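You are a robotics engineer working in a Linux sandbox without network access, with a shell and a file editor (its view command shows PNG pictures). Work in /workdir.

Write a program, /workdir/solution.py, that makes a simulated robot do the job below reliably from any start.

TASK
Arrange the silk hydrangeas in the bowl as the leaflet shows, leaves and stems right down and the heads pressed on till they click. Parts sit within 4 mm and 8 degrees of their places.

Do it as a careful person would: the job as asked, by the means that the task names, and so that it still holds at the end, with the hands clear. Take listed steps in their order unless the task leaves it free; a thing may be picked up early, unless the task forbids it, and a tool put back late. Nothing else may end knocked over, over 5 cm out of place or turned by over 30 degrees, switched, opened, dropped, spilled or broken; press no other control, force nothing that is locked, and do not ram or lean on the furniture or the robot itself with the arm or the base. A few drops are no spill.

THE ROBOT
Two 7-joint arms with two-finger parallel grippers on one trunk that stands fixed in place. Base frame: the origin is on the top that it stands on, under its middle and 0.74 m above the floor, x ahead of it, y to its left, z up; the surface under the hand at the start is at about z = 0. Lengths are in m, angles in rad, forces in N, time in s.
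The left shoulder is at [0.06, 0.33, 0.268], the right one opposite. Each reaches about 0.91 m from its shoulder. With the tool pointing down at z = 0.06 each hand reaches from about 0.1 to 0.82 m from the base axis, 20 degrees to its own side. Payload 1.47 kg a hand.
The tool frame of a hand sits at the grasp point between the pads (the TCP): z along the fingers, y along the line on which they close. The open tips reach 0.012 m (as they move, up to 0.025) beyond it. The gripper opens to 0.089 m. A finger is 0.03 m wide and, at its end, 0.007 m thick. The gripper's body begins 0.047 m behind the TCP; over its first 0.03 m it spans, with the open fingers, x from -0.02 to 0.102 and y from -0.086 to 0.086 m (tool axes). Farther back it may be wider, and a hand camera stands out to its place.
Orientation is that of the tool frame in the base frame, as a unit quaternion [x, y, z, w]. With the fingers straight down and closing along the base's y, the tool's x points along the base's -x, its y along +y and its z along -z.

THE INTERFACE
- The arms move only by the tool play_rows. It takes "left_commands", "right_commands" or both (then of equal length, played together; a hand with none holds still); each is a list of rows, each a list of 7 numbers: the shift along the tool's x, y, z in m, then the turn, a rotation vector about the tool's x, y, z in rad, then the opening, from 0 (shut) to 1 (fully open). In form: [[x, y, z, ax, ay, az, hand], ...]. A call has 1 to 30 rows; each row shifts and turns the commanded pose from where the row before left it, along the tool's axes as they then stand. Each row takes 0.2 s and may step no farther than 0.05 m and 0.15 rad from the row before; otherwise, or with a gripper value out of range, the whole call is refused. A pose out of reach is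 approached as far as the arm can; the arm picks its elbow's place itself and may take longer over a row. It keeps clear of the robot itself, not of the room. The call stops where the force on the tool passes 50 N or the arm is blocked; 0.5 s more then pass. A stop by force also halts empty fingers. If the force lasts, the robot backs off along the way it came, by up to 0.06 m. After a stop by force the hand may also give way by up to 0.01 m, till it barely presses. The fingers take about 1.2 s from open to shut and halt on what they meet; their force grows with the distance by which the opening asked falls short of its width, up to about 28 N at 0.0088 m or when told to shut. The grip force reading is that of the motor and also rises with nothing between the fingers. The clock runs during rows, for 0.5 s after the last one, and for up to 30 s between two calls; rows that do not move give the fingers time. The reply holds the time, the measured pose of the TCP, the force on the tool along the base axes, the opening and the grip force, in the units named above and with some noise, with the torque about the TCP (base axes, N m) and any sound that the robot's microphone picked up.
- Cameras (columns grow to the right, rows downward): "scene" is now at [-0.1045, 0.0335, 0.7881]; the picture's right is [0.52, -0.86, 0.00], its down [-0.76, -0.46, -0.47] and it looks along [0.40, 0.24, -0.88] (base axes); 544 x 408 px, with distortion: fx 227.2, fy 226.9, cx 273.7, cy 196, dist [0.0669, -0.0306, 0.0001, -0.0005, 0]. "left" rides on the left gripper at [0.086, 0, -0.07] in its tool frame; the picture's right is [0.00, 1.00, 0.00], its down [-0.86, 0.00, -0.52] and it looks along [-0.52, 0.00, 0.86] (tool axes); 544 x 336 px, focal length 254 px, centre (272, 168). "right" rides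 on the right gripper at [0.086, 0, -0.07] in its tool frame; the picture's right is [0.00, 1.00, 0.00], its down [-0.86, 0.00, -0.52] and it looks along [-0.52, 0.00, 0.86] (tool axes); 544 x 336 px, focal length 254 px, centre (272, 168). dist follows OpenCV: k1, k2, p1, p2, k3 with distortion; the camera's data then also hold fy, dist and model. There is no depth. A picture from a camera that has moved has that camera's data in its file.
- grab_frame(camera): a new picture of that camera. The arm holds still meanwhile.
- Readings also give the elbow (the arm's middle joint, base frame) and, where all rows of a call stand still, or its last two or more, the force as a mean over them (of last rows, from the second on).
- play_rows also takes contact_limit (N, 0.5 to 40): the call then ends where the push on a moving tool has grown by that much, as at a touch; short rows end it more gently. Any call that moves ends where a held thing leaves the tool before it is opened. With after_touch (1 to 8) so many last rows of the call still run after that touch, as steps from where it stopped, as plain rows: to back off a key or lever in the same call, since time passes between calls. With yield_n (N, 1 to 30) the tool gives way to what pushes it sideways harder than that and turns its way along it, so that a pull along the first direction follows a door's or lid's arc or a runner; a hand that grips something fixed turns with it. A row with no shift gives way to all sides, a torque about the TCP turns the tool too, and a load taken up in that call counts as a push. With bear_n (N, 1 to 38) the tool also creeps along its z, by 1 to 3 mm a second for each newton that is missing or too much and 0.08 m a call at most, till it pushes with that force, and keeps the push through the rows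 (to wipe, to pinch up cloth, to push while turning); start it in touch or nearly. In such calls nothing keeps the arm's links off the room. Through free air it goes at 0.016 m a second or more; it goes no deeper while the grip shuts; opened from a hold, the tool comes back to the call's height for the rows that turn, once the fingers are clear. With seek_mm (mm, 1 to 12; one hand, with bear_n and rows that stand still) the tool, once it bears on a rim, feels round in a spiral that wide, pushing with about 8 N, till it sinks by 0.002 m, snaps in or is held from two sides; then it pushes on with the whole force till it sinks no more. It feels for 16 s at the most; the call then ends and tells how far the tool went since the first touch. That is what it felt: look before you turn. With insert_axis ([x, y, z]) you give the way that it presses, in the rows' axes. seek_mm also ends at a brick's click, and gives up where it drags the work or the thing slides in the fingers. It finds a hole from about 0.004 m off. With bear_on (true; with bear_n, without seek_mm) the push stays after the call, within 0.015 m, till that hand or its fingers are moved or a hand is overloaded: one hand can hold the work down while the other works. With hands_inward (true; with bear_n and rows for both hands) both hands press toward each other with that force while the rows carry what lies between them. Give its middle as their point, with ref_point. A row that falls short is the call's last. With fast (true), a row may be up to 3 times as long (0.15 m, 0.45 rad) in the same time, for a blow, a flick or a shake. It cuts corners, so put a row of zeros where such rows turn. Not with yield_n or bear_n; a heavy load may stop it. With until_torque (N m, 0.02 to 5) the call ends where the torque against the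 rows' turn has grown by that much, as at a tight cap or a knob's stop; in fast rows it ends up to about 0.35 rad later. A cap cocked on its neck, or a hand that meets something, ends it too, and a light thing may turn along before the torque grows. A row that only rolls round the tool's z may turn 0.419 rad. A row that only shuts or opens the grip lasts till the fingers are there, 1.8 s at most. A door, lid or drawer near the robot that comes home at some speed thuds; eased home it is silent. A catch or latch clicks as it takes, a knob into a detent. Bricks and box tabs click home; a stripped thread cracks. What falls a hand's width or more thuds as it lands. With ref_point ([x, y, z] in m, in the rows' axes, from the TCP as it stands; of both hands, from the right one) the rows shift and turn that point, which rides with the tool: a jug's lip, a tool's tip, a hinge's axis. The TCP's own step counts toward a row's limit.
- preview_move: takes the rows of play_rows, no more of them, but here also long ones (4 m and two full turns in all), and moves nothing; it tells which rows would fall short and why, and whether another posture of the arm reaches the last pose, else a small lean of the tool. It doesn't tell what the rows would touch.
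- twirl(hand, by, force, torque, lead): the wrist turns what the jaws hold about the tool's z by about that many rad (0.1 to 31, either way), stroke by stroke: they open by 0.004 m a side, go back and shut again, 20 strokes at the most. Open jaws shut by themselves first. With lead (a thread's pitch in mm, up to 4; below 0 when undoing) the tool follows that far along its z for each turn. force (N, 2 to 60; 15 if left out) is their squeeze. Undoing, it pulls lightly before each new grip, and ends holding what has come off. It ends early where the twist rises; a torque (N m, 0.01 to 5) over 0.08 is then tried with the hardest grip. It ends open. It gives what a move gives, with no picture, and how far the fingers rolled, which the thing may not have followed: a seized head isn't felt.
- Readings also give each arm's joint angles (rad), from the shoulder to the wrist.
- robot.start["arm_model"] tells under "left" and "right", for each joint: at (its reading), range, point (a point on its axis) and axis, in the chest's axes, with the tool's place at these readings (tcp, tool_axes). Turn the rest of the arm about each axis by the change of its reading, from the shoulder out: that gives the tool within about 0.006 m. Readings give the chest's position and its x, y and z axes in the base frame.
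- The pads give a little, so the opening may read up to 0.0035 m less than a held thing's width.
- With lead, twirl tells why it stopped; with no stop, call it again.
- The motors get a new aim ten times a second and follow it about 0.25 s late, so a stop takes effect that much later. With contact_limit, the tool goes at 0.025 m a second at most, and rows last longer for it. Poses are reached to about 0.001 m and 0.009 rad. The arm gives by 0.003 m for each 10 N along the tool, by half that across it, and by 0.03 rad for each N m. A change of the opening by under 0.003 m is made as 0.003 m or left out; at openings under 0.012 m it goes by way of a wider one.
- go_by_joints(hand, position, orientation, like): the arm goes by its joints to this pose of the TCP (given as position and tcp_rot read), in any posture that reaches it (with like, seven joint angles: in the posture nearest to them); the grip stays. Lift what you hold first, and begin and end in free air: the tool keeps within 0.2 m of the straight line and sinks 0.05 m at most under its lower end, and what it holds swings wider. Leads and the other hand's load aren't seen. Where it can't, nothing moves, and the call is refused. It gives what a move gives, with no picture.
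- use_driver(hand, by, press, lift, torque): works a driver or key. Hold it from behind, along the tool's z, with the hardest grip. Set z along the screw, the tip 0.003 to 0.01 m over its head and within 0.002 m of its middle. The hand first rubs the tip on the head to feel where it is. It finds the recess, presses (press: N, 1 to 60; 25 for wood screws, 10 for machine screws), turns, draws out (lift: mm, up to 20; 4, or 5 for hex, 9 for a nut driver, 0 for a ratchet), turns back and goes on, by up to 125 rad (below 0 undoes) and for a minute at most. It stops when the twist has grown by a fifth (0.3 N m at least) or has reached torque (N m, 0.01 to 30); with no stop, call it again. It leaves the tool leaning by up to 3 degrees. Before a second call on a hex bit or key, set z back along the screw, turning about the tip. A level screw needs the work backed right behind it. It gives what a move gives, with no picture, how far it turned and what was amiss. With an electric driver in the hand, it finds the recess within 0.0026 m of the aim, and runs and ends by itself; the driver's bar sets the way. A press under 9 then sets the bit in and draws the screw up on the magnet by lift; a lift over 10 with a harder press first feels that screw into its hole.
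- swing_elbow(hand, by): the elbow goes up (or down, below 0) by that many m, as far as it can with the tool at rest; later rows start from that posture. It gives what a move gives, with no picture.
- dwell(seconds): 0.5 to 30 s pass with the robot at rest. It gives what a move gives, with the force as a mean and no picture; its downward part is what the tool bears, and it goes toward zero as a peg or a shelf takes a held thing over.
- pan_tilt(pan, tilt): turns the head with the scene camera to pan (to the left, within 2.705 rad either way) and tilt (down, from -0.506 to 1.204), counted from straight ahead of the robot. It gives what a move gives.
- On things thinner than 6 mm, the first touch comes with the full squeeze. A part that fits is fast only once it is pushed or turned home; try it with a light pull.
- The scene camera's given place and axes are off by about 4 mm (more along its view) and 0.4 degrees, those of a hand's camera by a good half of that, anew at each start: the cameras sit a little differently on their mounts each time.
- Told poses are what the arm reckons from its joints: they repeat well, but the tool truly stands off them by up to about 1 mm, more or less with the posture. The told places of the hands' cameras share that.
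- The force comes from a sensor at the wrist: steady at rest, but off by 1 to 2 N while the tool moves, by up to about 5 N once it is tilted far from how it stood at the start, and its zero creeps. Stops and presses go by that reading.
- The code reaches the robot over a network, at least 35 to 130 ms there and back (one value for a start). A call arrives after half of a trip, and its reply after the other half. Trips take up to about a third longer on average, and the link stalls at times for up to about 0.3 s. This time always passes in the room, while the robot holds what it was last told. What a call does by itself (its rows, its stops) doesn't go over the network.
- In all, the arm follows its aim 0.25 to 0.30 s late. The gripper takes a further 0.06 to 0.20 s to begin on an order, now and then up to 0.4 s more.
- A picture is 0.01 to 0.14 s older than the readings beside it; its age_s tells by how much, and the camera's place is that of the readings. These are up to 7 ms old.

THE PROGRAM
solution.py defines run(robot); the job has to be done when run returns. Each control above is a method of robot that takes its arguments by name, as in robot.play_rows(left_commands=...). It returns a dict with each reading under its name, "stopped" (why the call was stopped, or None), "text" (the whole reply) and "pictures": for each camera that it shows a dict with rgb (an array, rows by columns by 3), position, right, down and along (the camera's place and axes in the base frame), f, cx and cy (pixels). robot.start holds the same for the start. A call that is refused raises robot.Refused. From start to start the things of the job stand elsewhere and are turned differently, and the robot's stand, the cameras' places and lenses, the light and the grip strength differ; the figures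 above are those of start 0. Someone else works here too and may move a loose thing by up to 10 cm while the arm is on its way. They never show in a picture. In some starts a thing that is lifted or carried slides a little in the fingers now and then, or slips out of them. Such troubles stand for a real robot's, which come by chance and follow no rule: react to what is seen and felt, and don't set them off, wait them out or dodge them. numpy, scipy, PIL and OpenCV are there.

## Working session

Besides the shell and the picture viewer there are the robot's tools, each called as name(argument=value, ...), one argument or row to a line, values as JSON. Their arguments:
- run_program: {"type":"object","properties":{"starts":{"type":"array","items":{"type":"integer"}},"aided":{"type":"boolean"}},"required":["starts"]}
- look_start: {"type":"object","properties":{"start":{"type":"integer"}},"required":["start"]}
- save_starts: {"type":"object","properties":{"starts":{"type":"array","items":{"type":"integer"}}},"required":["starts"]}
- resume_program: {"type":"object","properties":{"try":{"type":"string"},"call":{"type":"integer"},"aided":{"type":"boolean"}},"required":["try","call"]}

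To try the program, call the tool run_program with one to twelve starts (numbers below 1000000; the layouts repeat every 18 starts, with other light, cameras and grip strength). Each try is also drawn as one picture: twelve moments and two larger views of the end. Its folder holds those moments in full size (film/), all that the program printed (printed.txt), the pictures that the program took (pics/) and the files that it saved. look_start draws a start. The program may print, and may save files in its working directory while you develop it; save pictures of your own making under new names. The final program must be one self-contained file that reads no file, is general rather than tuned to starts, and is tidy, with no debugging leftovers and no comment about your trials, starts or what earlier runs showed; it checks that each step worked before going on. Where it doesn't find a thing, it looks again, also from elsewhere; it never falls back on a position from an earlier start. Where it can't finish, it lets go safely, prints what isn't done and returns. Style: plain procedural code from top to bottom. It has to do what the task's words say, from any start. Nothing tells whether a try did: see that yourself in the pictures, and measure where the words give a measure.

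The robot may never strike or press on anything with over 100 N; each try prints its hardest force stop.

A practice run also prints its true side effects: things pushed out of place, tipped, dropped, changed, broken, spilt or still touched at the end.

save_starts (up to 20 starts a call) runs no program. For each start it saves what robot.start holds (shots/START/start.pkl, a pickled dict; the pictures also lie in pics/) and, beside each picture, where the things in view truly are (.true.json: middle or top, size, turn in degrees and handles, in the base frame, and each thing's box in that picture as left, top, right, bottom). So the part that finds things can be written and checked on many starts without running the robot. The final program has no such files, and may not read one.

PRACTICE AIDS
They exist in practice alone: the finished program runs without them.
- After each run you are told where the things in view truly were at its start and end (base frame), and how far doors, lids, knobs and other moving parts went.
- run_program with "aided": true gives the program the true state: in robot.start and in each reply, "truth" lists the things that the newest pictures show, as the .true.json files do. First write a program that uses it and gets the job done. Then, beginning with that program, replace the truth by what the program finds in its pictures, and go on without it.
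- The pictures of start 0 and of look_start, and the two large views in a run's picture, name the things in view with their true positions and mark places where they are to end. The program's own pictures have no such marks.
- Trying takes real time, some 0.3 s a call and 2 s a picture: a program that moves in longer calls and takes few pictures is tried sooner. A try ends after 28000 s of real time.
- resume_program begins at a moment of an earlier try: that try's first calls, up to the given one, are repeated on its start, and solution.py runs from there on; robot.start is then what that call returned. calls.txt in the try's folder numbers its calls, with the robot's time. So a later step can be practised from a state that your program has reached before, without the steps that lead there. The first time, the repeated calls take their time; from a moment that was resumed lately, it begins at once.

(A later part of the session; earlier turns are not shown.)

```bash
cd /workdir; wc -l src/* dev/*; cat dev/build.sh; cat src/a_geometry.py src/b_shapes.py src/c_vision.py
```

```text
      78 src/a_geometry.py
     119 src/b_shapes.py
     192 src/c_vision.py
     119 src/d_search.py
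     169 src/e_arms.py
      84 src/f_grasps.py
      97 src/g_table.py
     248 src/h_handling.py
      50 src/i_job.py
      33 dev/base.py
       2 dev/build.sh
       1 dev/c004.pkl
      51 dev/calib0.py
      20 dev/e1.py
      25 dev/e2.py
     102 dev/e3.py
      40 dev/e4.py
      92 dev/e5.py
      62 dev/e6.py
      43 dev/fitleaf.py
      34 dev/kin0.py
      74 dev/lib0.py
      67 dev/lib1.py
   28736 dev/loose.pkl
   10002 dev/m_left_0.png
    9412 dev/m_left_1.png
    8097 dev/m_right_0.png
    9034 dev/m_right_1.png
   10579 dev/m_scene_0.png
    9398 dev/m_scene_1.png
      11 dev/mont.py
      14 dev/mv.py
      33 dev/ortho.py
      12 dev/ps.txt
      14 dev/t1.py
      10 dev/t2.py
      19 dev/t3.py
      13 dev/t4.py
      17 dev/t5.py
      11 dev/t6.py
      16 dev/t7.py
      13 dev/t8.py
      12 dev/t9.py
      69 dev/trace.py
    1814 dev/v.png
   12356 dev/v2.png
      53 dev/x1.py
  101547 total
#!/bin/bash
cd /workdir; cat src/[a-z]_*.py > solution.py; for f in "$@"; do cat dev/$f.py >> solution.py; done; python3 -m py_compile solution.py && python3 -m pyflakes solution.py 2>/dev/null; wc -l solution.py
from itertools import product
from types import SimpleNamespace as Record

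import cv2
import numpy as np
from scipy.optimize import least_squares
from scipy.spatial import cKDTree
from scipy.spatial.transform import Rotation

MM = 0.001
cv2.setNumThreads(1)


# ---------------------------------------------------------------- poses (4 x 4 matrices)

def frame(position=(0, 0, 0), rotation=np.eye(3)):
    pose = np.eye(4)
    pose[:3, :3], pose[:3, 3] = rotation, position
    return pose


def shift(x=0.0, y=0.0, z=0.0):
    return frame((x, y, z))


def turn(axis, degrees):
    return frame(rotation=Rotation.from_euler(axis, degrees, degrees=True).as_matrix())


def twist(step):
    return frame(step[:3], cv2.Rodrigues(np.array(step[3:], float))[0])


def untwist(pose):
    return np.r_[pose[:3, 3], Rotation.from_matrix(pose[:3, :3]).as_rotvec()]


def inverse(pose):
    return frame(-pose[:3, :3].T @ pose[:3, 3], pose[:3, :3].T)


def apply(pose, points):
    return np.asarray(points) @ pose[:3, :3].T + pose[:3, 3]


def unit(vectors):
    return vectors / (np.linalg.norm(vectors, axis=-1, keepdims=True) + 1e-12)


def angle_between(a, b):
    return np.degrees(np.arccos(np.clip(unit(np.asarray(a, float)) @ unit(np.asarray(b, float)), -1, 1)))


def gap(a, b):
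    """Distance (m) and angle (degrees) between two poses."""
    step = untwist(inverse(a) @ b)
    return np.linalg.norm(step[:3]), np.degrees(np.linalg.norm(step[3:]))


def between(a, b, share):
    return a @ twist(share * untwist(inverse(a) @ b))


def lean(pose, way=(0, 0, 1)):
    """Degrees between the pose's z axis and that way."""
    return angle_between(pose[:3, 2], way)


def heading(vector):
    return np.degrees(np.arctan2(vector[1], vector[0]))


def circle(count, radius=1.0):
    angles = np.arange(count) * 2 * np.pi / count
    return radius * np.c_[np.cos(angles), np.sin(angles)]


DOWN = turn('y', 180)


# ---------------------------------------------------------------- shapes
# A part's frame has its origin at the end that goes in first and z up along its stalk; a leaf's blade points along x.
# The bowl's origin is the middle of the foam's top. A shape's pieces are (colour, edge samples) pairs, its core is
# a set of points inside it and its halo one of points just outside it.

def skin(rings):
    """Edge samples of a surface lofted through rings of points: each a point and the normals either side."""
    ahead = np.roll(rings, -1, axis=1)
    normals = unit(np.cross(ahead[1:] - rings[:-1], rings[1:] - ahead[:-1]))
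    lengthwise = np.stack([(rings[1:] + rings[:-1]) / 2, normals, np.roll(normals, 1, axis=1)], 2)
    crosswise = np.stack([(rings + ahead)[1:-1] / 2, normals[1:], normals[:-1]], 2)
    return np.concatenate([lengthwise.reshape(-1, 3, 3), crosswise.reshape(-1, 3, 3)])


def lathe(profile, section):
    """Skin of a solid whose section is scaled along a profile of (scale, height in mm) pairs."""
    profile = np.array(profile, float)
    steps = [np.linspace(a, b, int(abs(b[1] - a[1]) / 3) + 1, endpoint=False) for a, b in zip(profile, profile[1:])]
    return skin(np.array([np.c_[scale * section, np.full(len(section), z)]
                          for scale, z in np.vstack(steps + [profile[-1]])]) * MM)


def rectangle(half_x, half_y):
    side = np.array([(1, -1), (1, -0.5), (1, 0), (1, 0.5), (1, 1), (0, 1)])
    return np.vstack([side, -side]) * (half_x, half_y)


def moved(pose, edges):
    return np.concatenate([apply(pose, edges[:, :1]), edges[:, 1:] @ pose[:3, :3].T], 1)


def ring(count, radius, z):
    return np.c_[circle(count, radius), np.full(count, z)] * MM


def blade_points(along, across):
    """Points of the blade; along runs 0..1 from base to tip, across -1..1 from edge to edge."""
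    half_width = 27.3 * np.sin(np.pi * along ** 0.78) ** 0.93
    height = 40.5 + 8 * along - 22.4 * along ** 2 + 0.12 * abs(across) * half_width
    return np.stack(np.broadcast_arrays(13.6 + 77.7 * along, across * half_width, height), -1) * MM


def leaf_shape():
    rings = blade_points(np.linspace(0, 0.999, 27)[:, None], np.array([-1.0, 0, 1, 0]))
    rings[:, :, 2] += np.array([0, -0.2, 0, 0.2]) * MM
    peg = lathe([(0, 0), (1, 0), (1, 41.5), (0, 41.5)], rectangle(1.6, 5.15))
    stalk = moved(shift(z=40.3 * MM) @ turn('y', 90), lathe([(1, 3), (1, 14)], rectangle(1.15, 1.8)))
    blade = blade_points(np.linspace(0.1, 0.9, 7)[:, None], np.array([-0.8, 0, 0.8])).reshape(-1, 3)
    core = np.array([(0, 0, z) for z in range(4, 44, 4)] + [(6, 0, 40), (12, 0, 40)]) * MM
    halo = np.array([(-8, 0, 36), (0, 0, 50), (6, 11, 41), (6, -11, 41), (46, 35, 43), (46, -35, 43), (100, 0, 22)]) * MM
    return Record(name='leaf', kind='leaf', pieces=[('green', np.vstack([skin(rings), peg, stalk]))],
                  core=np.vstack([blade, core]), halo=halo, middle=np.array([40, 0, 36]) * MM)


def stem_shape(name, length):
    profile = [(0, 0), (2.5, 0), (3.4, 2), (3.4, length - 15), (6, length - 15), (6, length - 12),
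               (2.6, length - 12), (2.6, length - 1), (0, length)]
    core = np.vstack([ring(1, 0, z) for z in range(length - 3, 2, -4)] + [ring(4, 4.5, length - 13.5)])
    halo = np.vstack([ring(1, 0, length + 6), ring(1, 0, length + 12), ring(1, 0, -8), ring(4, 10, length - 30)])
    return Record(name=name, kind='stem', pieces=[('green', lathe(profile, circle(10)))],
                  core=core, halo=halo, middle=np.array([0, 0, length - 25]) * MM, length=length * MM)


def head_shape(colour):
    latitudes = np.radians(np.arange(-50, 91, 10))
    ball = lathe([(0, 5)] + list(zip(26 * np.cos(latitudes), 25 + 26 * np.sin(latitudes))), circle(24))
    socket = lathe([(0, 0), (5.3, 0), (5.3, 1.5), (5.3, 3), (5.3, 4.5)], circle(12))
    core = np.vstack([ring(8, 22, 25), ring(6, 14, 41), ring(6, 14, 11), ring(1, 0, 25)])
    halo = np.vstack([ring(8, 33, 25), ring(6, 27, 46), ring(1, 0, 65)])
    return Record(name=colour + ' head', kind='head', pieces=[(colour, ball), ('green', socket)],
                  core=core, halo=halo, middle=np.array([0, 0, 25]) * MM)


def hole_edges(place, section):
    return moved(place, lathe([(0, -0.05), (1, 0), (0, 0.05)], section)) * np.array([1, -1, -1])[:, None]


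def finger_edges(opening):
    """The straight edges of both pads, in the tool's axes."""
    tip = tip_reach(opening) / MM
    pad = lathe([(0, tip - 26), (1, tip - 26), (1, tip), (0, tip)], rectangle(15, 3.5))
    x, z = pad[:, 0, 0] / MM, pad[:, 0, 2] / MM - tip
    pad = pad[(z > np.where(x < 14, -22, -12)) & (np.hypot(abs(x) - 15, z) > 3)]
    return np.vstack([moved(shift(y=side * (opening / 2 + 3.5 * MM)), pad) for side in (-1, 1)])


def tip_reach(opening):
    """How far the fingertips reach beyond the TCP."""
    return np.interp(opening / MM, (0, 11, 27, 53, 89), (24, 24.8, 24.9, 22, 12)) * MM


def hand_boxes(opening):
    """Boxes (low and high corner, tool axes) that cover a hand; the first eight are its fingers."""
    inner, tip = opening / 2 / MM, tip_reach(opening) / MM
    finger = np.array([[(-15, inner, tip - 37), (15, inner + 7, tip)],
                       [(-13, inner, tip - 42), (13, inner + 13, tip - 9)],
                       [(-14, inner + 4, -47), (14, inner + 26, tip - 40)],
                       [(-8, inner + 13, -85), (8, min(inner + 51, 86), tip - 53)]])
    rest = [[(-28, -52, -150), (32, 52, -47)], [(-56, -17, -120), (40, 17, -80)], [(72, -15, -97), (110, 15, -63)],
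            [(35, -6, -125), (80, 6, -85)], [(-45, -45, -270), (45, 45, -120)]]
    return np.concatenate([finger, np.sort(finger * (1, -1, 1), 1), rest]) * MM


def corners(box):
    return np.array(np.meshgrid(*box.T)).reshape(3, -1).T


LEAF = leaf_shape()
LONG_STEM, SHORT_STEM = stem_shape('long stem', 105), stem_shape('short stem', 69)
WHITE_HEAD, BLUE_HEAD, PINK_HEAD = head_shape('white'), head_shape('blue'), head_shape('pink')

FULL_OPENING = 88.8 * MM
FOAM_RADIUS, BOWL_RADIUS, BOWL_HEIGHT = 82 * MM, 88 * MM, 60 * MM
SLOTS = [turn('z', angle) @ shift(x=71.7 * MM) for angle in range(30, 360, 60)]
HOLES = [np.eye(4)] + [turn('z', angle) @ shift(x=60 * MM) for angle in range(0, 360, 60)]
HOLE_EDGES = np.vstack([hole_edges(place, rectangle(3.8, 7.3)) for place in SLOTS]
                       + [hole_edges(place, circle(10, 5)) for place in HOLES])


# ---------------------------------------------------------------- vision
# A view is a hand camera's picture with the pose of its tool, the hands that may hide things in it, and its lens:
# what has been learnt of that camera (its mount, its arm's offset and its colour cast).

FOAM_CHROMA = np.array([-0.11, -0.52])
MOUNT = frame((0.0858, 0, -0.07)) @ turn('y', -31.12) @ turn('z', 90)


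def camera(view):
    return view.lens.offset @ view.tool @ view.lens.mount


def project(view, points):
    local = apply(inverse(camera(view)), points)
    return view.f * local[..., :2] / np.maximum(local[..., 2:], 0.005) + view.centre


def colours_at(view, pixels):
    """The picture's colours at these pixel positions; nan outside it."""
    grid = pixels.astype(np.float32).reshape(-1, pixels.shape[-2], 2)
    colours = cv2.remap(view.rgb, grid, None, cv2.INTER_LINEAR).astype(np.float32)
    colours[(abs(grid - view.centre) > view.centre - 1.5).any(-1)] = np.nan
    return colours.reshape(pixels.shape[:-1] + (3,))


def chroma(view, colours):
    """Log ratios red/green and blue/green."""
    return np.log((colours[..., ::2] + 4) / (colours[..., 1:2] + 4)) - view.lens.cast.astype(np.float32)


def likeness(view, colour, colours):
    """How much these colours are the named one: about 1 on the part and 0 beside it."""
    red, blue = np.moveaxis(chroma(view, colours), -1, 0)
    if colour == 'green':
        return np.clip(-1.5 * red - 0.85 * blue, -0.1, 1.3)
    if colour == 'dark':
        return np.clip(1.5 - colours[..., 1] / 70, 0, 1)
    if colour == 'blue':
        return np.clip((blue - red) / 0.55, 0, 1)
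    if colour == 'pink':
        return np.clip((red + 0.7 * blue) / 0.65, 0, 1)
    return np.clip(1.5 - np.hypot(red - 0.02, 0.6 * (blue + 0.1)) / 0.1, 0, 1) * np.clip(colours[..., 1] / 50 - 1, 0, 1)


def colour_map(view, colour):
    return likeness(view, colour, cv2.GaussianBlur(view.rgb.astype(np.float32), (0, 0), 0.6))


def hidden(view, points):
    """Which of these points lie behind a hand."""
    behind = np.zeros(len(points), bool)
    for pose, boxes in view.hands:
        eye, ends = apply(inverse(pose), camera(view)[:3, 3]), apply(inverse(pose), points)
        crossings = (boxes - eye) / (ends - eye + 1e-9)[:, None, None]
        enter, leave = crossings.min(2).max(-1), crossings.max(2).min(-1)
        behind |= ((enter < leave) & (enter > 0) & (enter < 1)).any(1)
    return behind


def find_edges(view, colour, edges, pose, reach):
    """Match an outline to steps of that colour up to reach pixels away.

    Returns the outline's points in view, their outward directions and places in the picture, and which had a match."""
    eye = apply(inverse(pose), camera(view)[:3, 3])
    facing = np.einsum('nkj,nj->nk', edges[:, 1:], edges[:, 0] - eye)
    outline = np.flatnonzero(facing[:, 0] * facing[:, 1] < 0)
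    if colour != 'dark':
        outline = outline[~hidden(view, apply(pose, edges[outline, 0]))]
    points, normals = edges[outline, 0], np.einsum('nk,nkj->nj', abs(facing[outline, ::-1]), edges[outline, 1:])
    outward = unit((normals @ pose[:3, :3].T @ camera(view)[:3, :3])[:, :2])
    pixels = project(view, apply(pose, points))
    if not len(points):
        return points, outward, pixels, np.zeros(0, bool)
    offsets = np.arange(-2 * reach - 6, 2 * reach + 7) / 2
    lines = pixels[:, None] + offsets[:, None] * outward[:, None]
    along = outward[:, None, ::-1] * (0.7, -0.7)
    colours = (colours_at(view, lines + along) + colours_at(view, lines - along)) / 2
    windows = np.lib.stride_tricks.sliding_window_view(likeness(view, colour, colours), 13, axis=1)
    inside, outside = windows[..., 2:5].mean(-1), windows[..., 8:11].mean(-1)
    strength = np.nan_to_num((inside - outside) * (inside > 0.35))
    rows, best = np.arange(len(points)), np.argmax(strength * (1 - 0.4 * abs(offsets[6:-6]) / reach), 1)
    colours = np.nan_to_num(colours[rows[:, None], best[:, None] + np.arange(1, 12)])
    inner, outer = colours[:, :2].mean(1), colours[:, -2:].mean(1)
    contrast = inner - outer
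    share = np.einsum('nkc,nc->nk', colours[:, 2:-2] - outer[:, None], contrast) / ((contrast ** 2).sum(1)[:, None] + 1)
    offset = offsets[best + 6] + (np.clip(share, 0, 1).sum(1) - 3.5) / 2
    found = (strength[rows, best] > 0.18) & (np.linalg.norm(contrast, axis=1) > 10)
    seen = np.isfinite(windows[:, 2 * reach, 6])
    return points[seen], outward[seen], (pixels + offset[:, None] * outward)[seen], found[seen]


def misses(view, pose, points, outward, pixels):
    return ((project(view, apply(pose, points)) - pixels) * outward).sum(1)


def fit(pieces, pose, views, slack, about=None, reaches=(6, 4, 2, 2)):
    """Refine a pose until the pieces' outline lies on the edges in the views.

    slack is how far the pose may plausibly be off (mm, degrees), in its own axes or in those of the frame about.
    Returns the pose and its support: the share of the outline that has an edge under it."""
    prior = pose if about is None else about
    inside, pose, support = inverse(prior) @ pose, prior, 0.0
    pieces = [(colour, moved(inside, edges)) for colour, edges in pieces]
    firmness = np.diag(1 / np.r_[np.multiply(slack[:3], MM), np.radians(slack[3:])] ** 2)
    for reach in reaches:
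        slopes, errors, outline = [], [], 0
        for view, (colour, edges) in product(views, pieces):
            points, outward, pixels, found = find_edges(view, colour, edges, pose, reach)
            outline += len(points)
            points, outward, pixels = points[found], outward[found], pixels[found]
            to_camera = inverse(camera(view)) @ pose
            local = apply(to_camera, points)
            pull = np.c_[outward, -(outward * local[:, :2]).sum(1) / local[:, 2]] * view.f / local[:, 2:]
            pull = pull @ to_camera[:3, :3]
            blur = np.ones(len(points)) if colour in ('green', 'dark') else np.maximum(1, 1.3 * MM * view.f / local[:, 2])
            slopes.append(np.c_[pull, np.cross(points, pull)] / blur[:, None])
            errors.append(misses(view, pose, points, outward, pixels) / blur)
        slopes, errors, step = np.vstack(slopes), np.concatenate(errors), np.zeros(6)
        for _ in range(5):
            weights = 0.5 / (1 + ((errors + slopes @ step) / (0.35 * reach)) ** 2) ** 2
            step = -np.linalg.solve(slopes.T * weights @ slopes + firmness,
                                    slopes.T @ (weights * errors) + firmness @ untwist(inverse(prior) @ pose))
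        pose = pose @ twist(step)
        support = np.sum(abs(errors + slopes @ step) < 1.2) / (outline + 8)
    return pose @ inside, support


def level_slice(view, image, corner, step, size):
    """The image laid on a level plane, as a grid indexed [x, y] that starts at corner."""
    local = inverse(camera(view))
    lens = np.array([[view.f, 0, view.centre[0]], [0, view.f, view.centre[1]], [0, 0, 1]])
    warp = lens @ np.c_[local[:3, 1] * step, local[:3, 0] * step, apply(local, corner)]
    return cv2.warpPerspective(image, warp, size[::-1], flags=cv2.INTER_LINEAR | cv2.WARP_INVERSE_MAP, borderValue=np.nan)


def find_foam(views):
    """The most foam-like green disc on the table, and how well it matches."""
    step, corner = 4 * MM, np.array([0.0, -0.6, 0.0])
    disc = (np.hypot(*np.mgrid[-26:27, -26:27]) * step < FOAM_RADIUS).astype(np.float32)
    maps = [colour_map(view, 'green') for view in views]
    grain = (np.indices((200, 360)).sum(0) % 2 * 0.1).astype(np.float32)  # keeps blank areas from matching
    best = (0.0, None)
    for corner[2] in np.arange(0.04, 0.13, 0.004):
        slices = np.array([level_slice(view, image, corner, step, (200, 360)) for view, image in zip(views, maps)])
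        mean = np.nansum(slices, 0) / np.maximum(np.isfinite(slices).sum(0), 1).astype(np.float32)
        _, match, _, (column, row) = cv2.minMaxLoc(cv2.matchTemplate(mean + grain, disc, cv2.TM_CCOEFF_NORMED))
        if match > best[0]:
            best = (match, frame(corner + np.array([row + 26, column + 26, 0]) * step))
    return best[1], best[0]


def balance_colours(view, bowl):
    """Take the camera's colour cast from the foam."""
    pixels = project(view, apply(bowl, np.vstack([ring(60, radius, 0) for radius in (20, 30, 40)])))
    view.lens.cast = view.lens.cast + np.nanmedian(chroma(view, colours_at(view, pixels)), 0) - FOAM_CHROMA


def turn_to_holes(views, bowl):
    """Turn the bowl's pose, by 30 degrees at most, until its holes lie on the dark spots."""
    holes = np.vstack([apply(place, ring(4, 1.5, 0)) for place in SLOTS + HOLES[1:]])
    poses = [bowl @ turn('z', angle) for angle in range(-30, 30)]
    points = np.array([apply(pose, holes) for pose in poses])
    return poses[np.argmin(np.nansum([colours_at(view, project(view, points))[..., 1] for view in views], (0, 2)))]


def calibrate(views, bowl):
    """Fit the bowl's pose and the cameras' mounts together, to the holes and to each hand's own open fingers.

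    The arm of the last view is taken as true. Returns the bowl's pose and the support of the fit."""
    lenses = list({id(view.lens): view.lens for view in views}.values())
    usual = np.tile([2 * MM] * 3 + [0.004] * 3 + [0.6 * MM] * 3, len(lenses))
    usual[-3:] /= 100
    sightings = list(product(views, [('green', HOLE_EDGES), ('dark', finger_edges(FULL_OPENING))]))

    def unpack(x):
        for lens, error in zip(lenses, x[4:].reshape(-1, 9)):
            lens.mount, lens.offset = MOUNT @ twist(error[:6]), frame(error[6:])
        bowl = frame(x[:3]) @ turn('z', np.degrees(x[3]))
        return [bowl if colour == 'green' else view.lens.offset @ view.tool for view, (colour, _) in sightings]

    def residuals(x):
        errors = np.concatenate([misses(view, pose, *match) for (view, _), pose, match in zip(sightings, unpack(x), matches)])
        return np.r_[errors / (1 + (3 * errors / reach) ** 2) ** 0.35 * 0.5, x[4:] / usual]

    x = np.r_[bowl[:3, 3], np.radians(heading(bowl[:3, 0])), np.zeros(len(usual))]
    for reach in (10, 6, 3, 2):
        found = [find_edges(view, *piece, pose, reach) for (view, piece), pose in zip(sightings, unpack(x))]
        matches = [[column[match[3]] for column in match[:3]] for match in found]
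        x = least_squares(residuals, x, x_scale=MM, max_nfev=12).x
    return unpack(x)[0], np.sum(abs(residuals(x)) < 0.4) / (1 + sum(len(match[0]) for match in found))
```

```bash
cd /workdir; cat src/d_search.py src/e_arms.py src/f_grasps.py
```

```text
SURVEY_RADIUS = 0.22
SAFE_HEIGHT = 0.2  # nothing within reach of the work stands higher


def surface(part):
    return apply(part.pose, np.vstack([part.shape.core] + [edges[::2, 0] for _, edges in part.shape.pieces]))


def silhouette(view, points):
    """A mask of the picture that covers these points."""
    mask = np.zeros(view.rgb.shape[:2], np.uint8)
    if apply(inverse(camera(view)), points)[:, 2].min() > 0.005:
        hull = cv2.convexHull(project(view, points).round().astype(np.int32))
        cv2.polylines(cv2.fillConvexPoly(mask, hull, 1), [hull], True, 1, 4)
    return mask > 0


def masked_map(view, colour, bowl):
    """Where the picture has that colour, leaving out the bowl; nan where a hand is in the way."""
    shares = colour_map(view, colour)
    if colour == 'green':
        shares[silhouette(view, apply(bowl, ring(24, FOAM_RADIUS / MM, 0)))] -= 0.5
    shares = np.clip((shares - 0.3) / 0.3, 0, 1)
    for pose, boxes in view.hands:
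        for box in boxes:
            shares[silhouette(view, apply(pose, corners(box)))] = np.nan
    return shares


def explain(views, maps, part):
    """Take the pixels of a known part out of the maps; anything may lie behind it."""
    for view, shares in zip(views, maps):
        shares[silhouette(view, surface(part)) & (shares > 0.2)] = np.nan


def carve(views, maps, centre):
    """A grid of voxels round centre, each with the share of the views whose maps are set there."""
    corner, step, size = np.r_[np.subtract(centre[:2], SURVEY_RADIUS), 0.0], 2.5 * MM, (176, 176)
    layers = []
    for z in np.arange(0, SAFE_HEIGHT, step):
        slices = np.array([level_slice(view, shares, corner + (0, 0, z), step, size) for view, shares in zip(views, maps)])
        layers.append((np.nansum(slices, 0) / np.maximum(np.isfinite(slices).sum(0), 2.5)).astype(np.float32))
    return Record(share=np.stack(layers, -1), corner=corner, step=step)


def filled(volume, points):
    cells = np.rint((points - volume.corner) / volume.step).astype(np.int32)
    inside = np.clip(cells, 0, np.array(volume.share.shape) - 1)
    return volume.share[inside[..., 0], inside[..., 1], inside[..., 2]] * (cells == inside).all(-1)


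def empty_round(volume, part):
    cells = np.argwhere(volume.share > 0.3)
    taken = cKDTree(surface(part)).query(volume.corner + cells * volume.step, distance_upper_bound=7 * MM)[0] < 1
    volume.share[tuple(cells[taken].T)] = 0


def best_poses(volume, shape, random):
    """Poses that put the shape's core in filled voxels and its halo in empty ones: many guesses, the best polished."""
    seeds = volume.corner + np.argwhere(volume.share > 0.6) * volume.step
    if not len(seeds):
        return []
    points = np.vstack([shape.core, shape.halo]) - shape.middle
    weights = np.r_[np.full(len(shape.core), 1 / len(shape.core)), np.full(len(shape.halo), -0.5 / len(shape.halo))]
    freedom = 0 if shape.kind == 'head' else 1

    def score(rotations, places):
        return filled(volume, points @ rotations.swapaxes(-1, -2) + places[..., None, :]) @ weights

    upright = Rotation.from_rotvec(random.normal(0, 0.1, (4000, 3))) * Rotation.from_euler('z', random.uniform(0, 7, (4000, 1)))
    turns = np.vstack([upright.as_rotvec(), Rotation.from_quat(random.normal(size=(6000, 4))).as_rotvec()])
    rotations, places = Rotation.from_rotvec(freedom * turns).as_matrix(), random.choice(seeds, len(turns))
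    scores = score(rotations, places)
    for count, spread in zip((250, 200, 150, 100, 80, 60, 50, 40), np.geomspace(1, 0.15, 8)):
        keep = np.argsort(-scores)[:count]
        nudges = random.normal(0, spread, (count, 24, 6)) * (np.arange(24) > 0)[:, None]
        turns = Rotation.from_rotvec(0.2 * freedom * nudges[..., 3:].reshape(-1, 3)).as_matrix()
        rotations, places = turns.reshape(count, 24, 3, 3) @ rotations[keep, None], places[keep, None] + 5 * MM * nudges[..., :3]
        scores = score(rotations, places)
        best = (np.arange(count), np.argmax(scores, 1))
        rotations, places, scores = rotations[best], places[best], scores[best]
    poses, ends = [], np.array([(0, 0, 0), shape.middle])
    for index in np.argsort(-scores):
        pose = frame(places[index], rotations[index]) @ frame(-shape.middle)
        if scores[index] > 0.4 and all(abs(apply(pose, ends) - apply(other, ends)).max() > 8 * MM for other in poses):
            poses.append(pose)
    return poses[:4]


def refit(shape, pose, views, distance, angle):
    """Fit a part that lies free; a head's turn doesn't show from above and is kept."""
    angle = 0.1 if shape.kind == 'head' else angle
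    return fit(shape.pieces, pose, views, [distance] * 3 + [angle] * 3, pose @ frame(shape.middle))


def find_parts(views, shape, count, known, bowl, centre):
    """Up to count parts of this shape that the views agree on, besides the known ones."""
    maps = [masked_map(view, shape.pieces[0][0], bowl) for view in views]
    for part in known:
        explain(views, maps, part)
    random, found, rejected, volume = np.random.default_rng(0), [], [], carve(views, maps, centre)
    while len(found) < count and len(rejected) < 5:
        poses = best_poses(volume, shape, random)
        if not poses:
            break
        pose, support = max((refit(shape, pose, views, 10, 15) for pose in poses), key=lambda result: result[1])
        part = Record(shape=shape, pose=pose, views=views, support=support)
        if support > 0.45 and filled(volume, apply(pose, shape.core)).mean() > 0.4:
            found.append(part)
            explain(views, maps, part)
            volume = carve(views, maps, centre)
            for ghost in rejected:
                empty_round(volume, ghost)
        else:
            rejected.append(Record(shape=shape, pose=poses[0]))
            empty_round(volume, rejected[-1])
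    return found


# ---------------------------------------------------------------- arms

OTHER = {'left': 'right', 'right': 'left'}
SIDE = {'left': 1, 'right': -1}

rig = Record()  # the robot, its last reply, and for each hand its commanded pose, opening, lens and load


class Trouble(Exception):
    """A step did not work out, and may be tried again."""


class GiveUp(Exception):
    """The job cannot be finished."""


def connect(robot):
    rig.robot, rig.reply, rig.model = robot, robot.start, robot.start['arm_model']
    rig.aim = {hand: tool(hand) for hand in OTHER}
    rig.opening = {hand: FULL_OPENING for hand in OTHER}
    rig.lens = {hand: Record(mount=MOUNT, offset=np.eye(4), cast=np.zeros(2)) for hand in OTHER}
    rig.load = {hand: None for hand in OTHER}


def tool(hand):
    return frame(rig.reply[hand + '_position'], Rotation.from_quat(rig.reply[hand + '_tcp_rot']).as_matrix())


def width(hand):
    return rig.reply[hand + '_opening']


def arm_pose(hand, angles):
    """The tool's pose at these joint angles, and its Jacobian."""
    model, pose, axes, points = rig.model[hand], frame(rig.reply['chest position']), [], []
    for axis, point, angle in zip(np.array(model['axis']), np.array(model['point']), angles - model['at']):
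        axes.append(pose[:3, :3] @ axis)
        points.append(apply(pose, point))
        rotation = cv2.Rodrigues(axis * angle)[0]
        pose = pose @ frame(point - rotation @ point, rotation)
    pose = pose @ frame(model['tcp'], np.transpose(model['tool_axes']))
    return pose, np.c_[np.cross(axes, pose[:3, 3] - points), axes].T


def solve_arm(hand, target):
    """Easy joint angles that put the tool at target, or None."""
    low, high = np.transpose(rig.model[hand]['range']) + [[0.04], [-0.04]]
    angles = np.array([0, -0.4, 0, 2.4, 0, 1.1, 0])
    for _ in range(25):
        pose, jacobian = arm_pose(hand, angles)
        error = np.r_[target[:3, 3] - pose[:3, 3], untwist(target @ inverse(pose))[3:]]
        step = -angles * (0, 0, 0.3, 0, 0.1, 0, 0)
        step += jacobian.T @ np.linalg.solve(jacobian @ jacobian.T + 1e-4 * np.eye(6), error - jacobian @ step)
        angles = angles + step / max(1, 2 * abs(step).max())
        angles = np.r_[np.clip(angles[:6], low[:6], high[:6]), (angles[6] + np.pi) % (2 * np.pi) - np.pi]
    fits = np.linalg.norm(error[:3]) < 3 * MM and np.linalg.norm(error[3:]) < 0.02
    return angles if fits and abs(angles[6]) < high[6] - 0.08 and angles[3] > 0.5 else None


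def near(a, b, distance, angle):
    return all(np.less(gap(a, b), (distance, angle)))


def play(hand, poses, step=0.048, **limits):
    """Move the tool through these poses along straight lines. Returns whether it got to the last one."""
    path = [rig.aim[hand]]
    for pose in poses:
        start, count = path[-1], int(np.ceil(max(np.divide(gap(path[-1], pose), (step, 8.3))) - 0.02))
        path += [between(start, pose, (index + 1) / count) for index in range(count)]
    rows = [untwist(inverse(a) @ b).tolist() + [rig.opening[hand] / FULL_OPENING] for a, b in zip(path, path[1:])]
    for first in range(0, len(rows), 30):
        rig.reply = rig.robot.play_rows(**{hand + '_commands': rows[first:first + 30]}, **limits)
        aim = path[min(first + 30, len(rows))]
        if rig.reply['stopped'] or not near(aim, tool(hand), 3 * MM, 2):
            rig.aim[hand] = tool(hand)
            return False
        rig.aim[hand] = between(aim, tool(hand), 0.4)
    return True


def set_opening(hand, opening):
    """Open or shut the fingers where the hand is, and wait for them."""
    rig.opening[hand] = opening
    rig.reply = rig.robot.play_rows(**{hand + '_commands': [[0, 0, 0, 0, 0, 0, opening / FULL_OPENING]]})


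def headroom(hand, pose):
    """How far the hand and its load are, at this pose, above everything on the table."""
    points = np.vstack([corners(box) for box in hand_boxes(rig.opening[hand])])
    if rig.load[hand]:
        points = np.vstack([points, apply(inverse(rig.load[hand].hold), rig.load[hand].shape.core)])
    return apply(pose, points)[:, 2].min() - SAFE_HEIGHT


def raised(hand, pose):
    return shift(z=max(0, -headroom(hand, pose))) @ pose


def make_way(hand, target, room):
    """Move this hand out sideways if the other one needs the room to work at target."""
    lack = room - SIDE[hand] * (tool(hand)[1, 3] - target[1, 3])
    if lack > 0.02:
        above = raised(hand, rig.aim[hand])
        aside = shift(y=SIDE[hand] * lack) @ above
        if solve_arm(hand, aside) is None or not play(hand, [above, aside]):
            travel(hand, shift(0.35, aside[1, 3], 0.3) @ turn('z', 180) @ DOWN, room=-1)


def swing(hand, target, goal):
    """Go by the joints to target, where they stand at goal, high enough to clear everything on the way."""
    angles = np.array(rig.reply[hand + '_joint angles'])
    start = raised(hand, rig.aim[hand])
    if start[2, 3] - rig.aim[hand][2, 3] > 5 * MM:
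        play(hand, [start])
        angles = np.array(rig.reply[hand + '_joint angles'])
    dip = -min(headroom(hand, arm_pose(hand, way)[0]) for way in np.linspace(angles, goal, 9))
    if dip > 0.012:
        play(hand, [shift(z=dip) @ start])
        target = shift(z=dip) @ target
    try:
        rig.reply = rig.robot.go_by_joints(hand=hand, position=target[:3, 3].tolist(), like=goal.tolist(),
                                           orientation=Rotation.from_matrix(target[:3, :3]).as_quat().tolist())
    except rig.robot.Refused:
        return False
    arrived = not rig.reply['stopped'] and near(target, tool(hand), 3 * MM, 2)
    rig.aim[hand] = between(target, tool(hand), 0.4 if arrived else 1)
    return arrived


def travel(hand, target, room=0.22):
    """Go to target over the top of everything, after the other hand has made room."""
    above = raised(hand, target)
    goal = solve_arm(hand, above)
    if goal is None:
        raise Trouble(f'the {hand} hand cannot reach that far')
    make_way(OTHER[hand], target, room)
    for attempt in range(4):
        if near(tool(hand), target, 3 * MM, 2):
            return
        start = raised(hand, rig.aim[hand])
        roll = abs(goal[6] - rig.reply[hand + '_joint angles'][6])
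        if attempt == 0 and roll < 2 and near(start, above, 1, 20):
            play(hand, [start, above, target])
        elif swing(hand, above, goal):
            play(hand, [target])
        elif not rig.reply['stopped']:
            play(hand, [start, frame((0.38, SIDE[hand] * 0.33, 0.35), start[:3, :3])])
        if rig.reply['stopped']:
            raise Trouble(f'the {hand} hand was stopped on its way')
    if not near(tool(hand), target, 3 * MM, 2):
        raise Trouble(f'the {hand} hand cannot get there')


def viewpoint(point, distance, bearing, pitch):
    """The tool's pose from which its camera looks at point along that bearing, pitched down by so many degrees."""
    return frame(point) @ turn('z', bearing) @ turn('y', pitch + 90) @ turn('z', 90) @ shift(z=-distance) @ inverse(MOUNT)


def view_of(picture, hand):
    axes = np.array([picture['right'], picture['down'], picture['along']]).T
    hands = [(rig.lens[each].offset @ tool(each), hand_boxes(width(each))[:8 if each == hand else None]) for each in OTHER]
    return Record(rgb=picture['rgb'], f=picture['f'], centre=np.array([picture['cx'], picture['cy']]), hands=hands,
                  lens=rig.lens[hand], tool=frame(tool(hand)[:3, 3], axes @ MOUNT[:3, :3].T))


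def look(hand):
    return view_of(rig.robot.grab_frame(camera=hand)['pictures'][hand], hand)


# ---------------------------------------------------------------- ways to hold a part

EDGEWISE = frame(rotation=[[0, 0, -1], [-1, 0, 0], [0, 1, 0]])  # comes from +x and closes along z
SIDEWAYS = turn('y', -90)  # comes from +x and closes along y


def grasp(place, beyond, width, opening, final=False, cost=0):
    """A pinch at place (part frame, tool axes) with the fingertips going beyond it; lengths in mm.

    hold is the tool's pose in the part's frame; a final grasp is one with which the part can be put in."""
    pinch = shift(z=tip_reach(width * MM) - beyond * MM)
    return Record(hold=place @ inverse(pinch), pinch=pinch, width=width * MM, opening=opening * MM, final=final, cost=cost)


def leaf_grasps():
    grasps = [grasp(shift(-4 * MM, 0, 34 * MM) @ turn('y', pivot) @ DOWN, 6, 11, 27, True, abs(pivot) / 20)
              for pivot in (0, -10, 10, -20)]
    for along, bearings in ((0.42, (90, -90, 65, -65)), (0.62, (70, -70, 40, -40)), (0.7, (0,))):
        middle = frame(blade_points(along, 0.4) * (1, 0, 1)) @ turn('y', 33 * along - 6)
        grasps += [grasp(middle @ turn('z', bearing) @ shift(x=12 * MM * along / 0.42 if bearing else 0) @ EDGEWISE @ turn('z', roll),
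                         8 + 20 * (along - 0.42), 2, 24, cost=along - 0.42)
                   for bearing in bearings for roll in (0, 180)]
    return grasps + [grasp(shift(z=8 * MM) @ turn('z', roll), 7, 4 if roll % 180 else 11, 26, cost=0.5) for roll in range(0, 360, 90)]


def stem_grasps(length):
    grasps = [grasp(shift(z=length - 13.5 * MM) @ turn('z', spin) @ DOWN, 15.5, 12, 27, True) for spin in range(0, 360, 30)]
    grasps += [grasp(shift(z=z) @ turn('z', spin) @ SIDEWAYS @ turn('z', roll), 2.5, width, 26, cost=spin % 180 / 200)
               for z, width in ((13 * MM, 7), (length - 12 * MM, 12)) for spin in range(0, 360, 45) for roll in (0, 180)]
    return grasps + [grasp(shift(z=10 * MM) @ turn('z', roll), 10, 7, 26) for roll in range(0, 360, 90)]


def head_grasps():
    centre = shift(z=25 * MM)
    grasps = [grasp(centre @ turn('z', spin) @ DOWN, 5, 52, 66, True) for spin in range(0, 360, 15)]
    return grasps + [grasp(centre @ turn('z', spin) @ turn('y', tilt) @ DOWN @ turn('z', roll), 5, 52, 70)
                     for spin in range(0, 360, 45) for tilt in (90, 135) for roll in range(0, 360, 90)]


GRASPS = {LEAF.name: leaf_grasps()}
GRASPS.update({stem.name: stem_grasps(stem.length) for stem in (LONG_STEM, SHORT_STEM)})
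GRASPS.update({head.name: head_grasps() for head in (WHITE_HEAD, BLUE_HEAD, PINK_HEAD)})


def clearance(pose, opening, points):
    """The least distance from a hand to these points; below zero if one lies inside it."""
    boxes, local = hand_boxes(opening), apply(inverse(pose), points)
    local = local[np.hypot(local[:, 0], local[:, 1]) < 0.14, None]
    outside = np.maximum(boxes[:, 0] - local, local - boxes[:, 1])
    return np.min(np.linalg.norm(np.maximum(outside, 0), axis=-1) + np.minimum(outside.max(-1), 0), initial=0.05)


def hand_points(pose, opening):
    shares = np.indices((3, 3, 4)).reshape(3, -1).T / (2, 2, 3)
    return apply(pose, np.vstack([low + shares * (high - low) for low, high in hand_boxes(opening)]))


def hands_apart(a, a_opening, b, b_opening):
    return min(clearance(a, a_opening, hand_points(b, b_opening)), clearance(b, b_opening, hand_points(a, a_opening)))


def leaves_room(shape, grasp):
    """Whether the other hand can take a final grasp beside this one."""
    return any(hands_apart(grasp.hold, grasp.opening, other.hold, other.opening) > 8 * MM
               for other in GRASPS[shape.name] if other.final)


def meeting_place(holds):
    """A pose for a part, in the air, at which both hands can reach their holds on it; None if there is none."""
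    left, right = holds['left'][:3, 2], holds['right'][:3, 2]
    across = unit(right - left)
    up = unit(np.cross(across, np.cross(across, left + right + 0.01 * holds['left'][:3, 0])))
    level = frame(rotation=[np.cross(across, up), across, up]) @ frame(-(holds['left'][:3, 3] + holds['right'][:3, 3]) / 2)
    for swing in (0, 30, -30, 60, -60, 90, -90, 135, -135, 180):
        for yaw in (0, 25, -25):
            pose = shift(0.38, 0, 0.2) @ turn('z', yaw) @ turn('y', swing) @ level
            for hand in OTHER:
                pose = raised(hand, pose @ holds[hand]) @ inverse(holds[hand])
            if all(lean(pose @ hold) > 75 and solve_arm(hand, pose @ hold) is not None
                   and solve_arm(hand, pose @ hold @ shift(z=-0.08)) is not None for hand, hold in holds.items()):
                return pose
    return None
```

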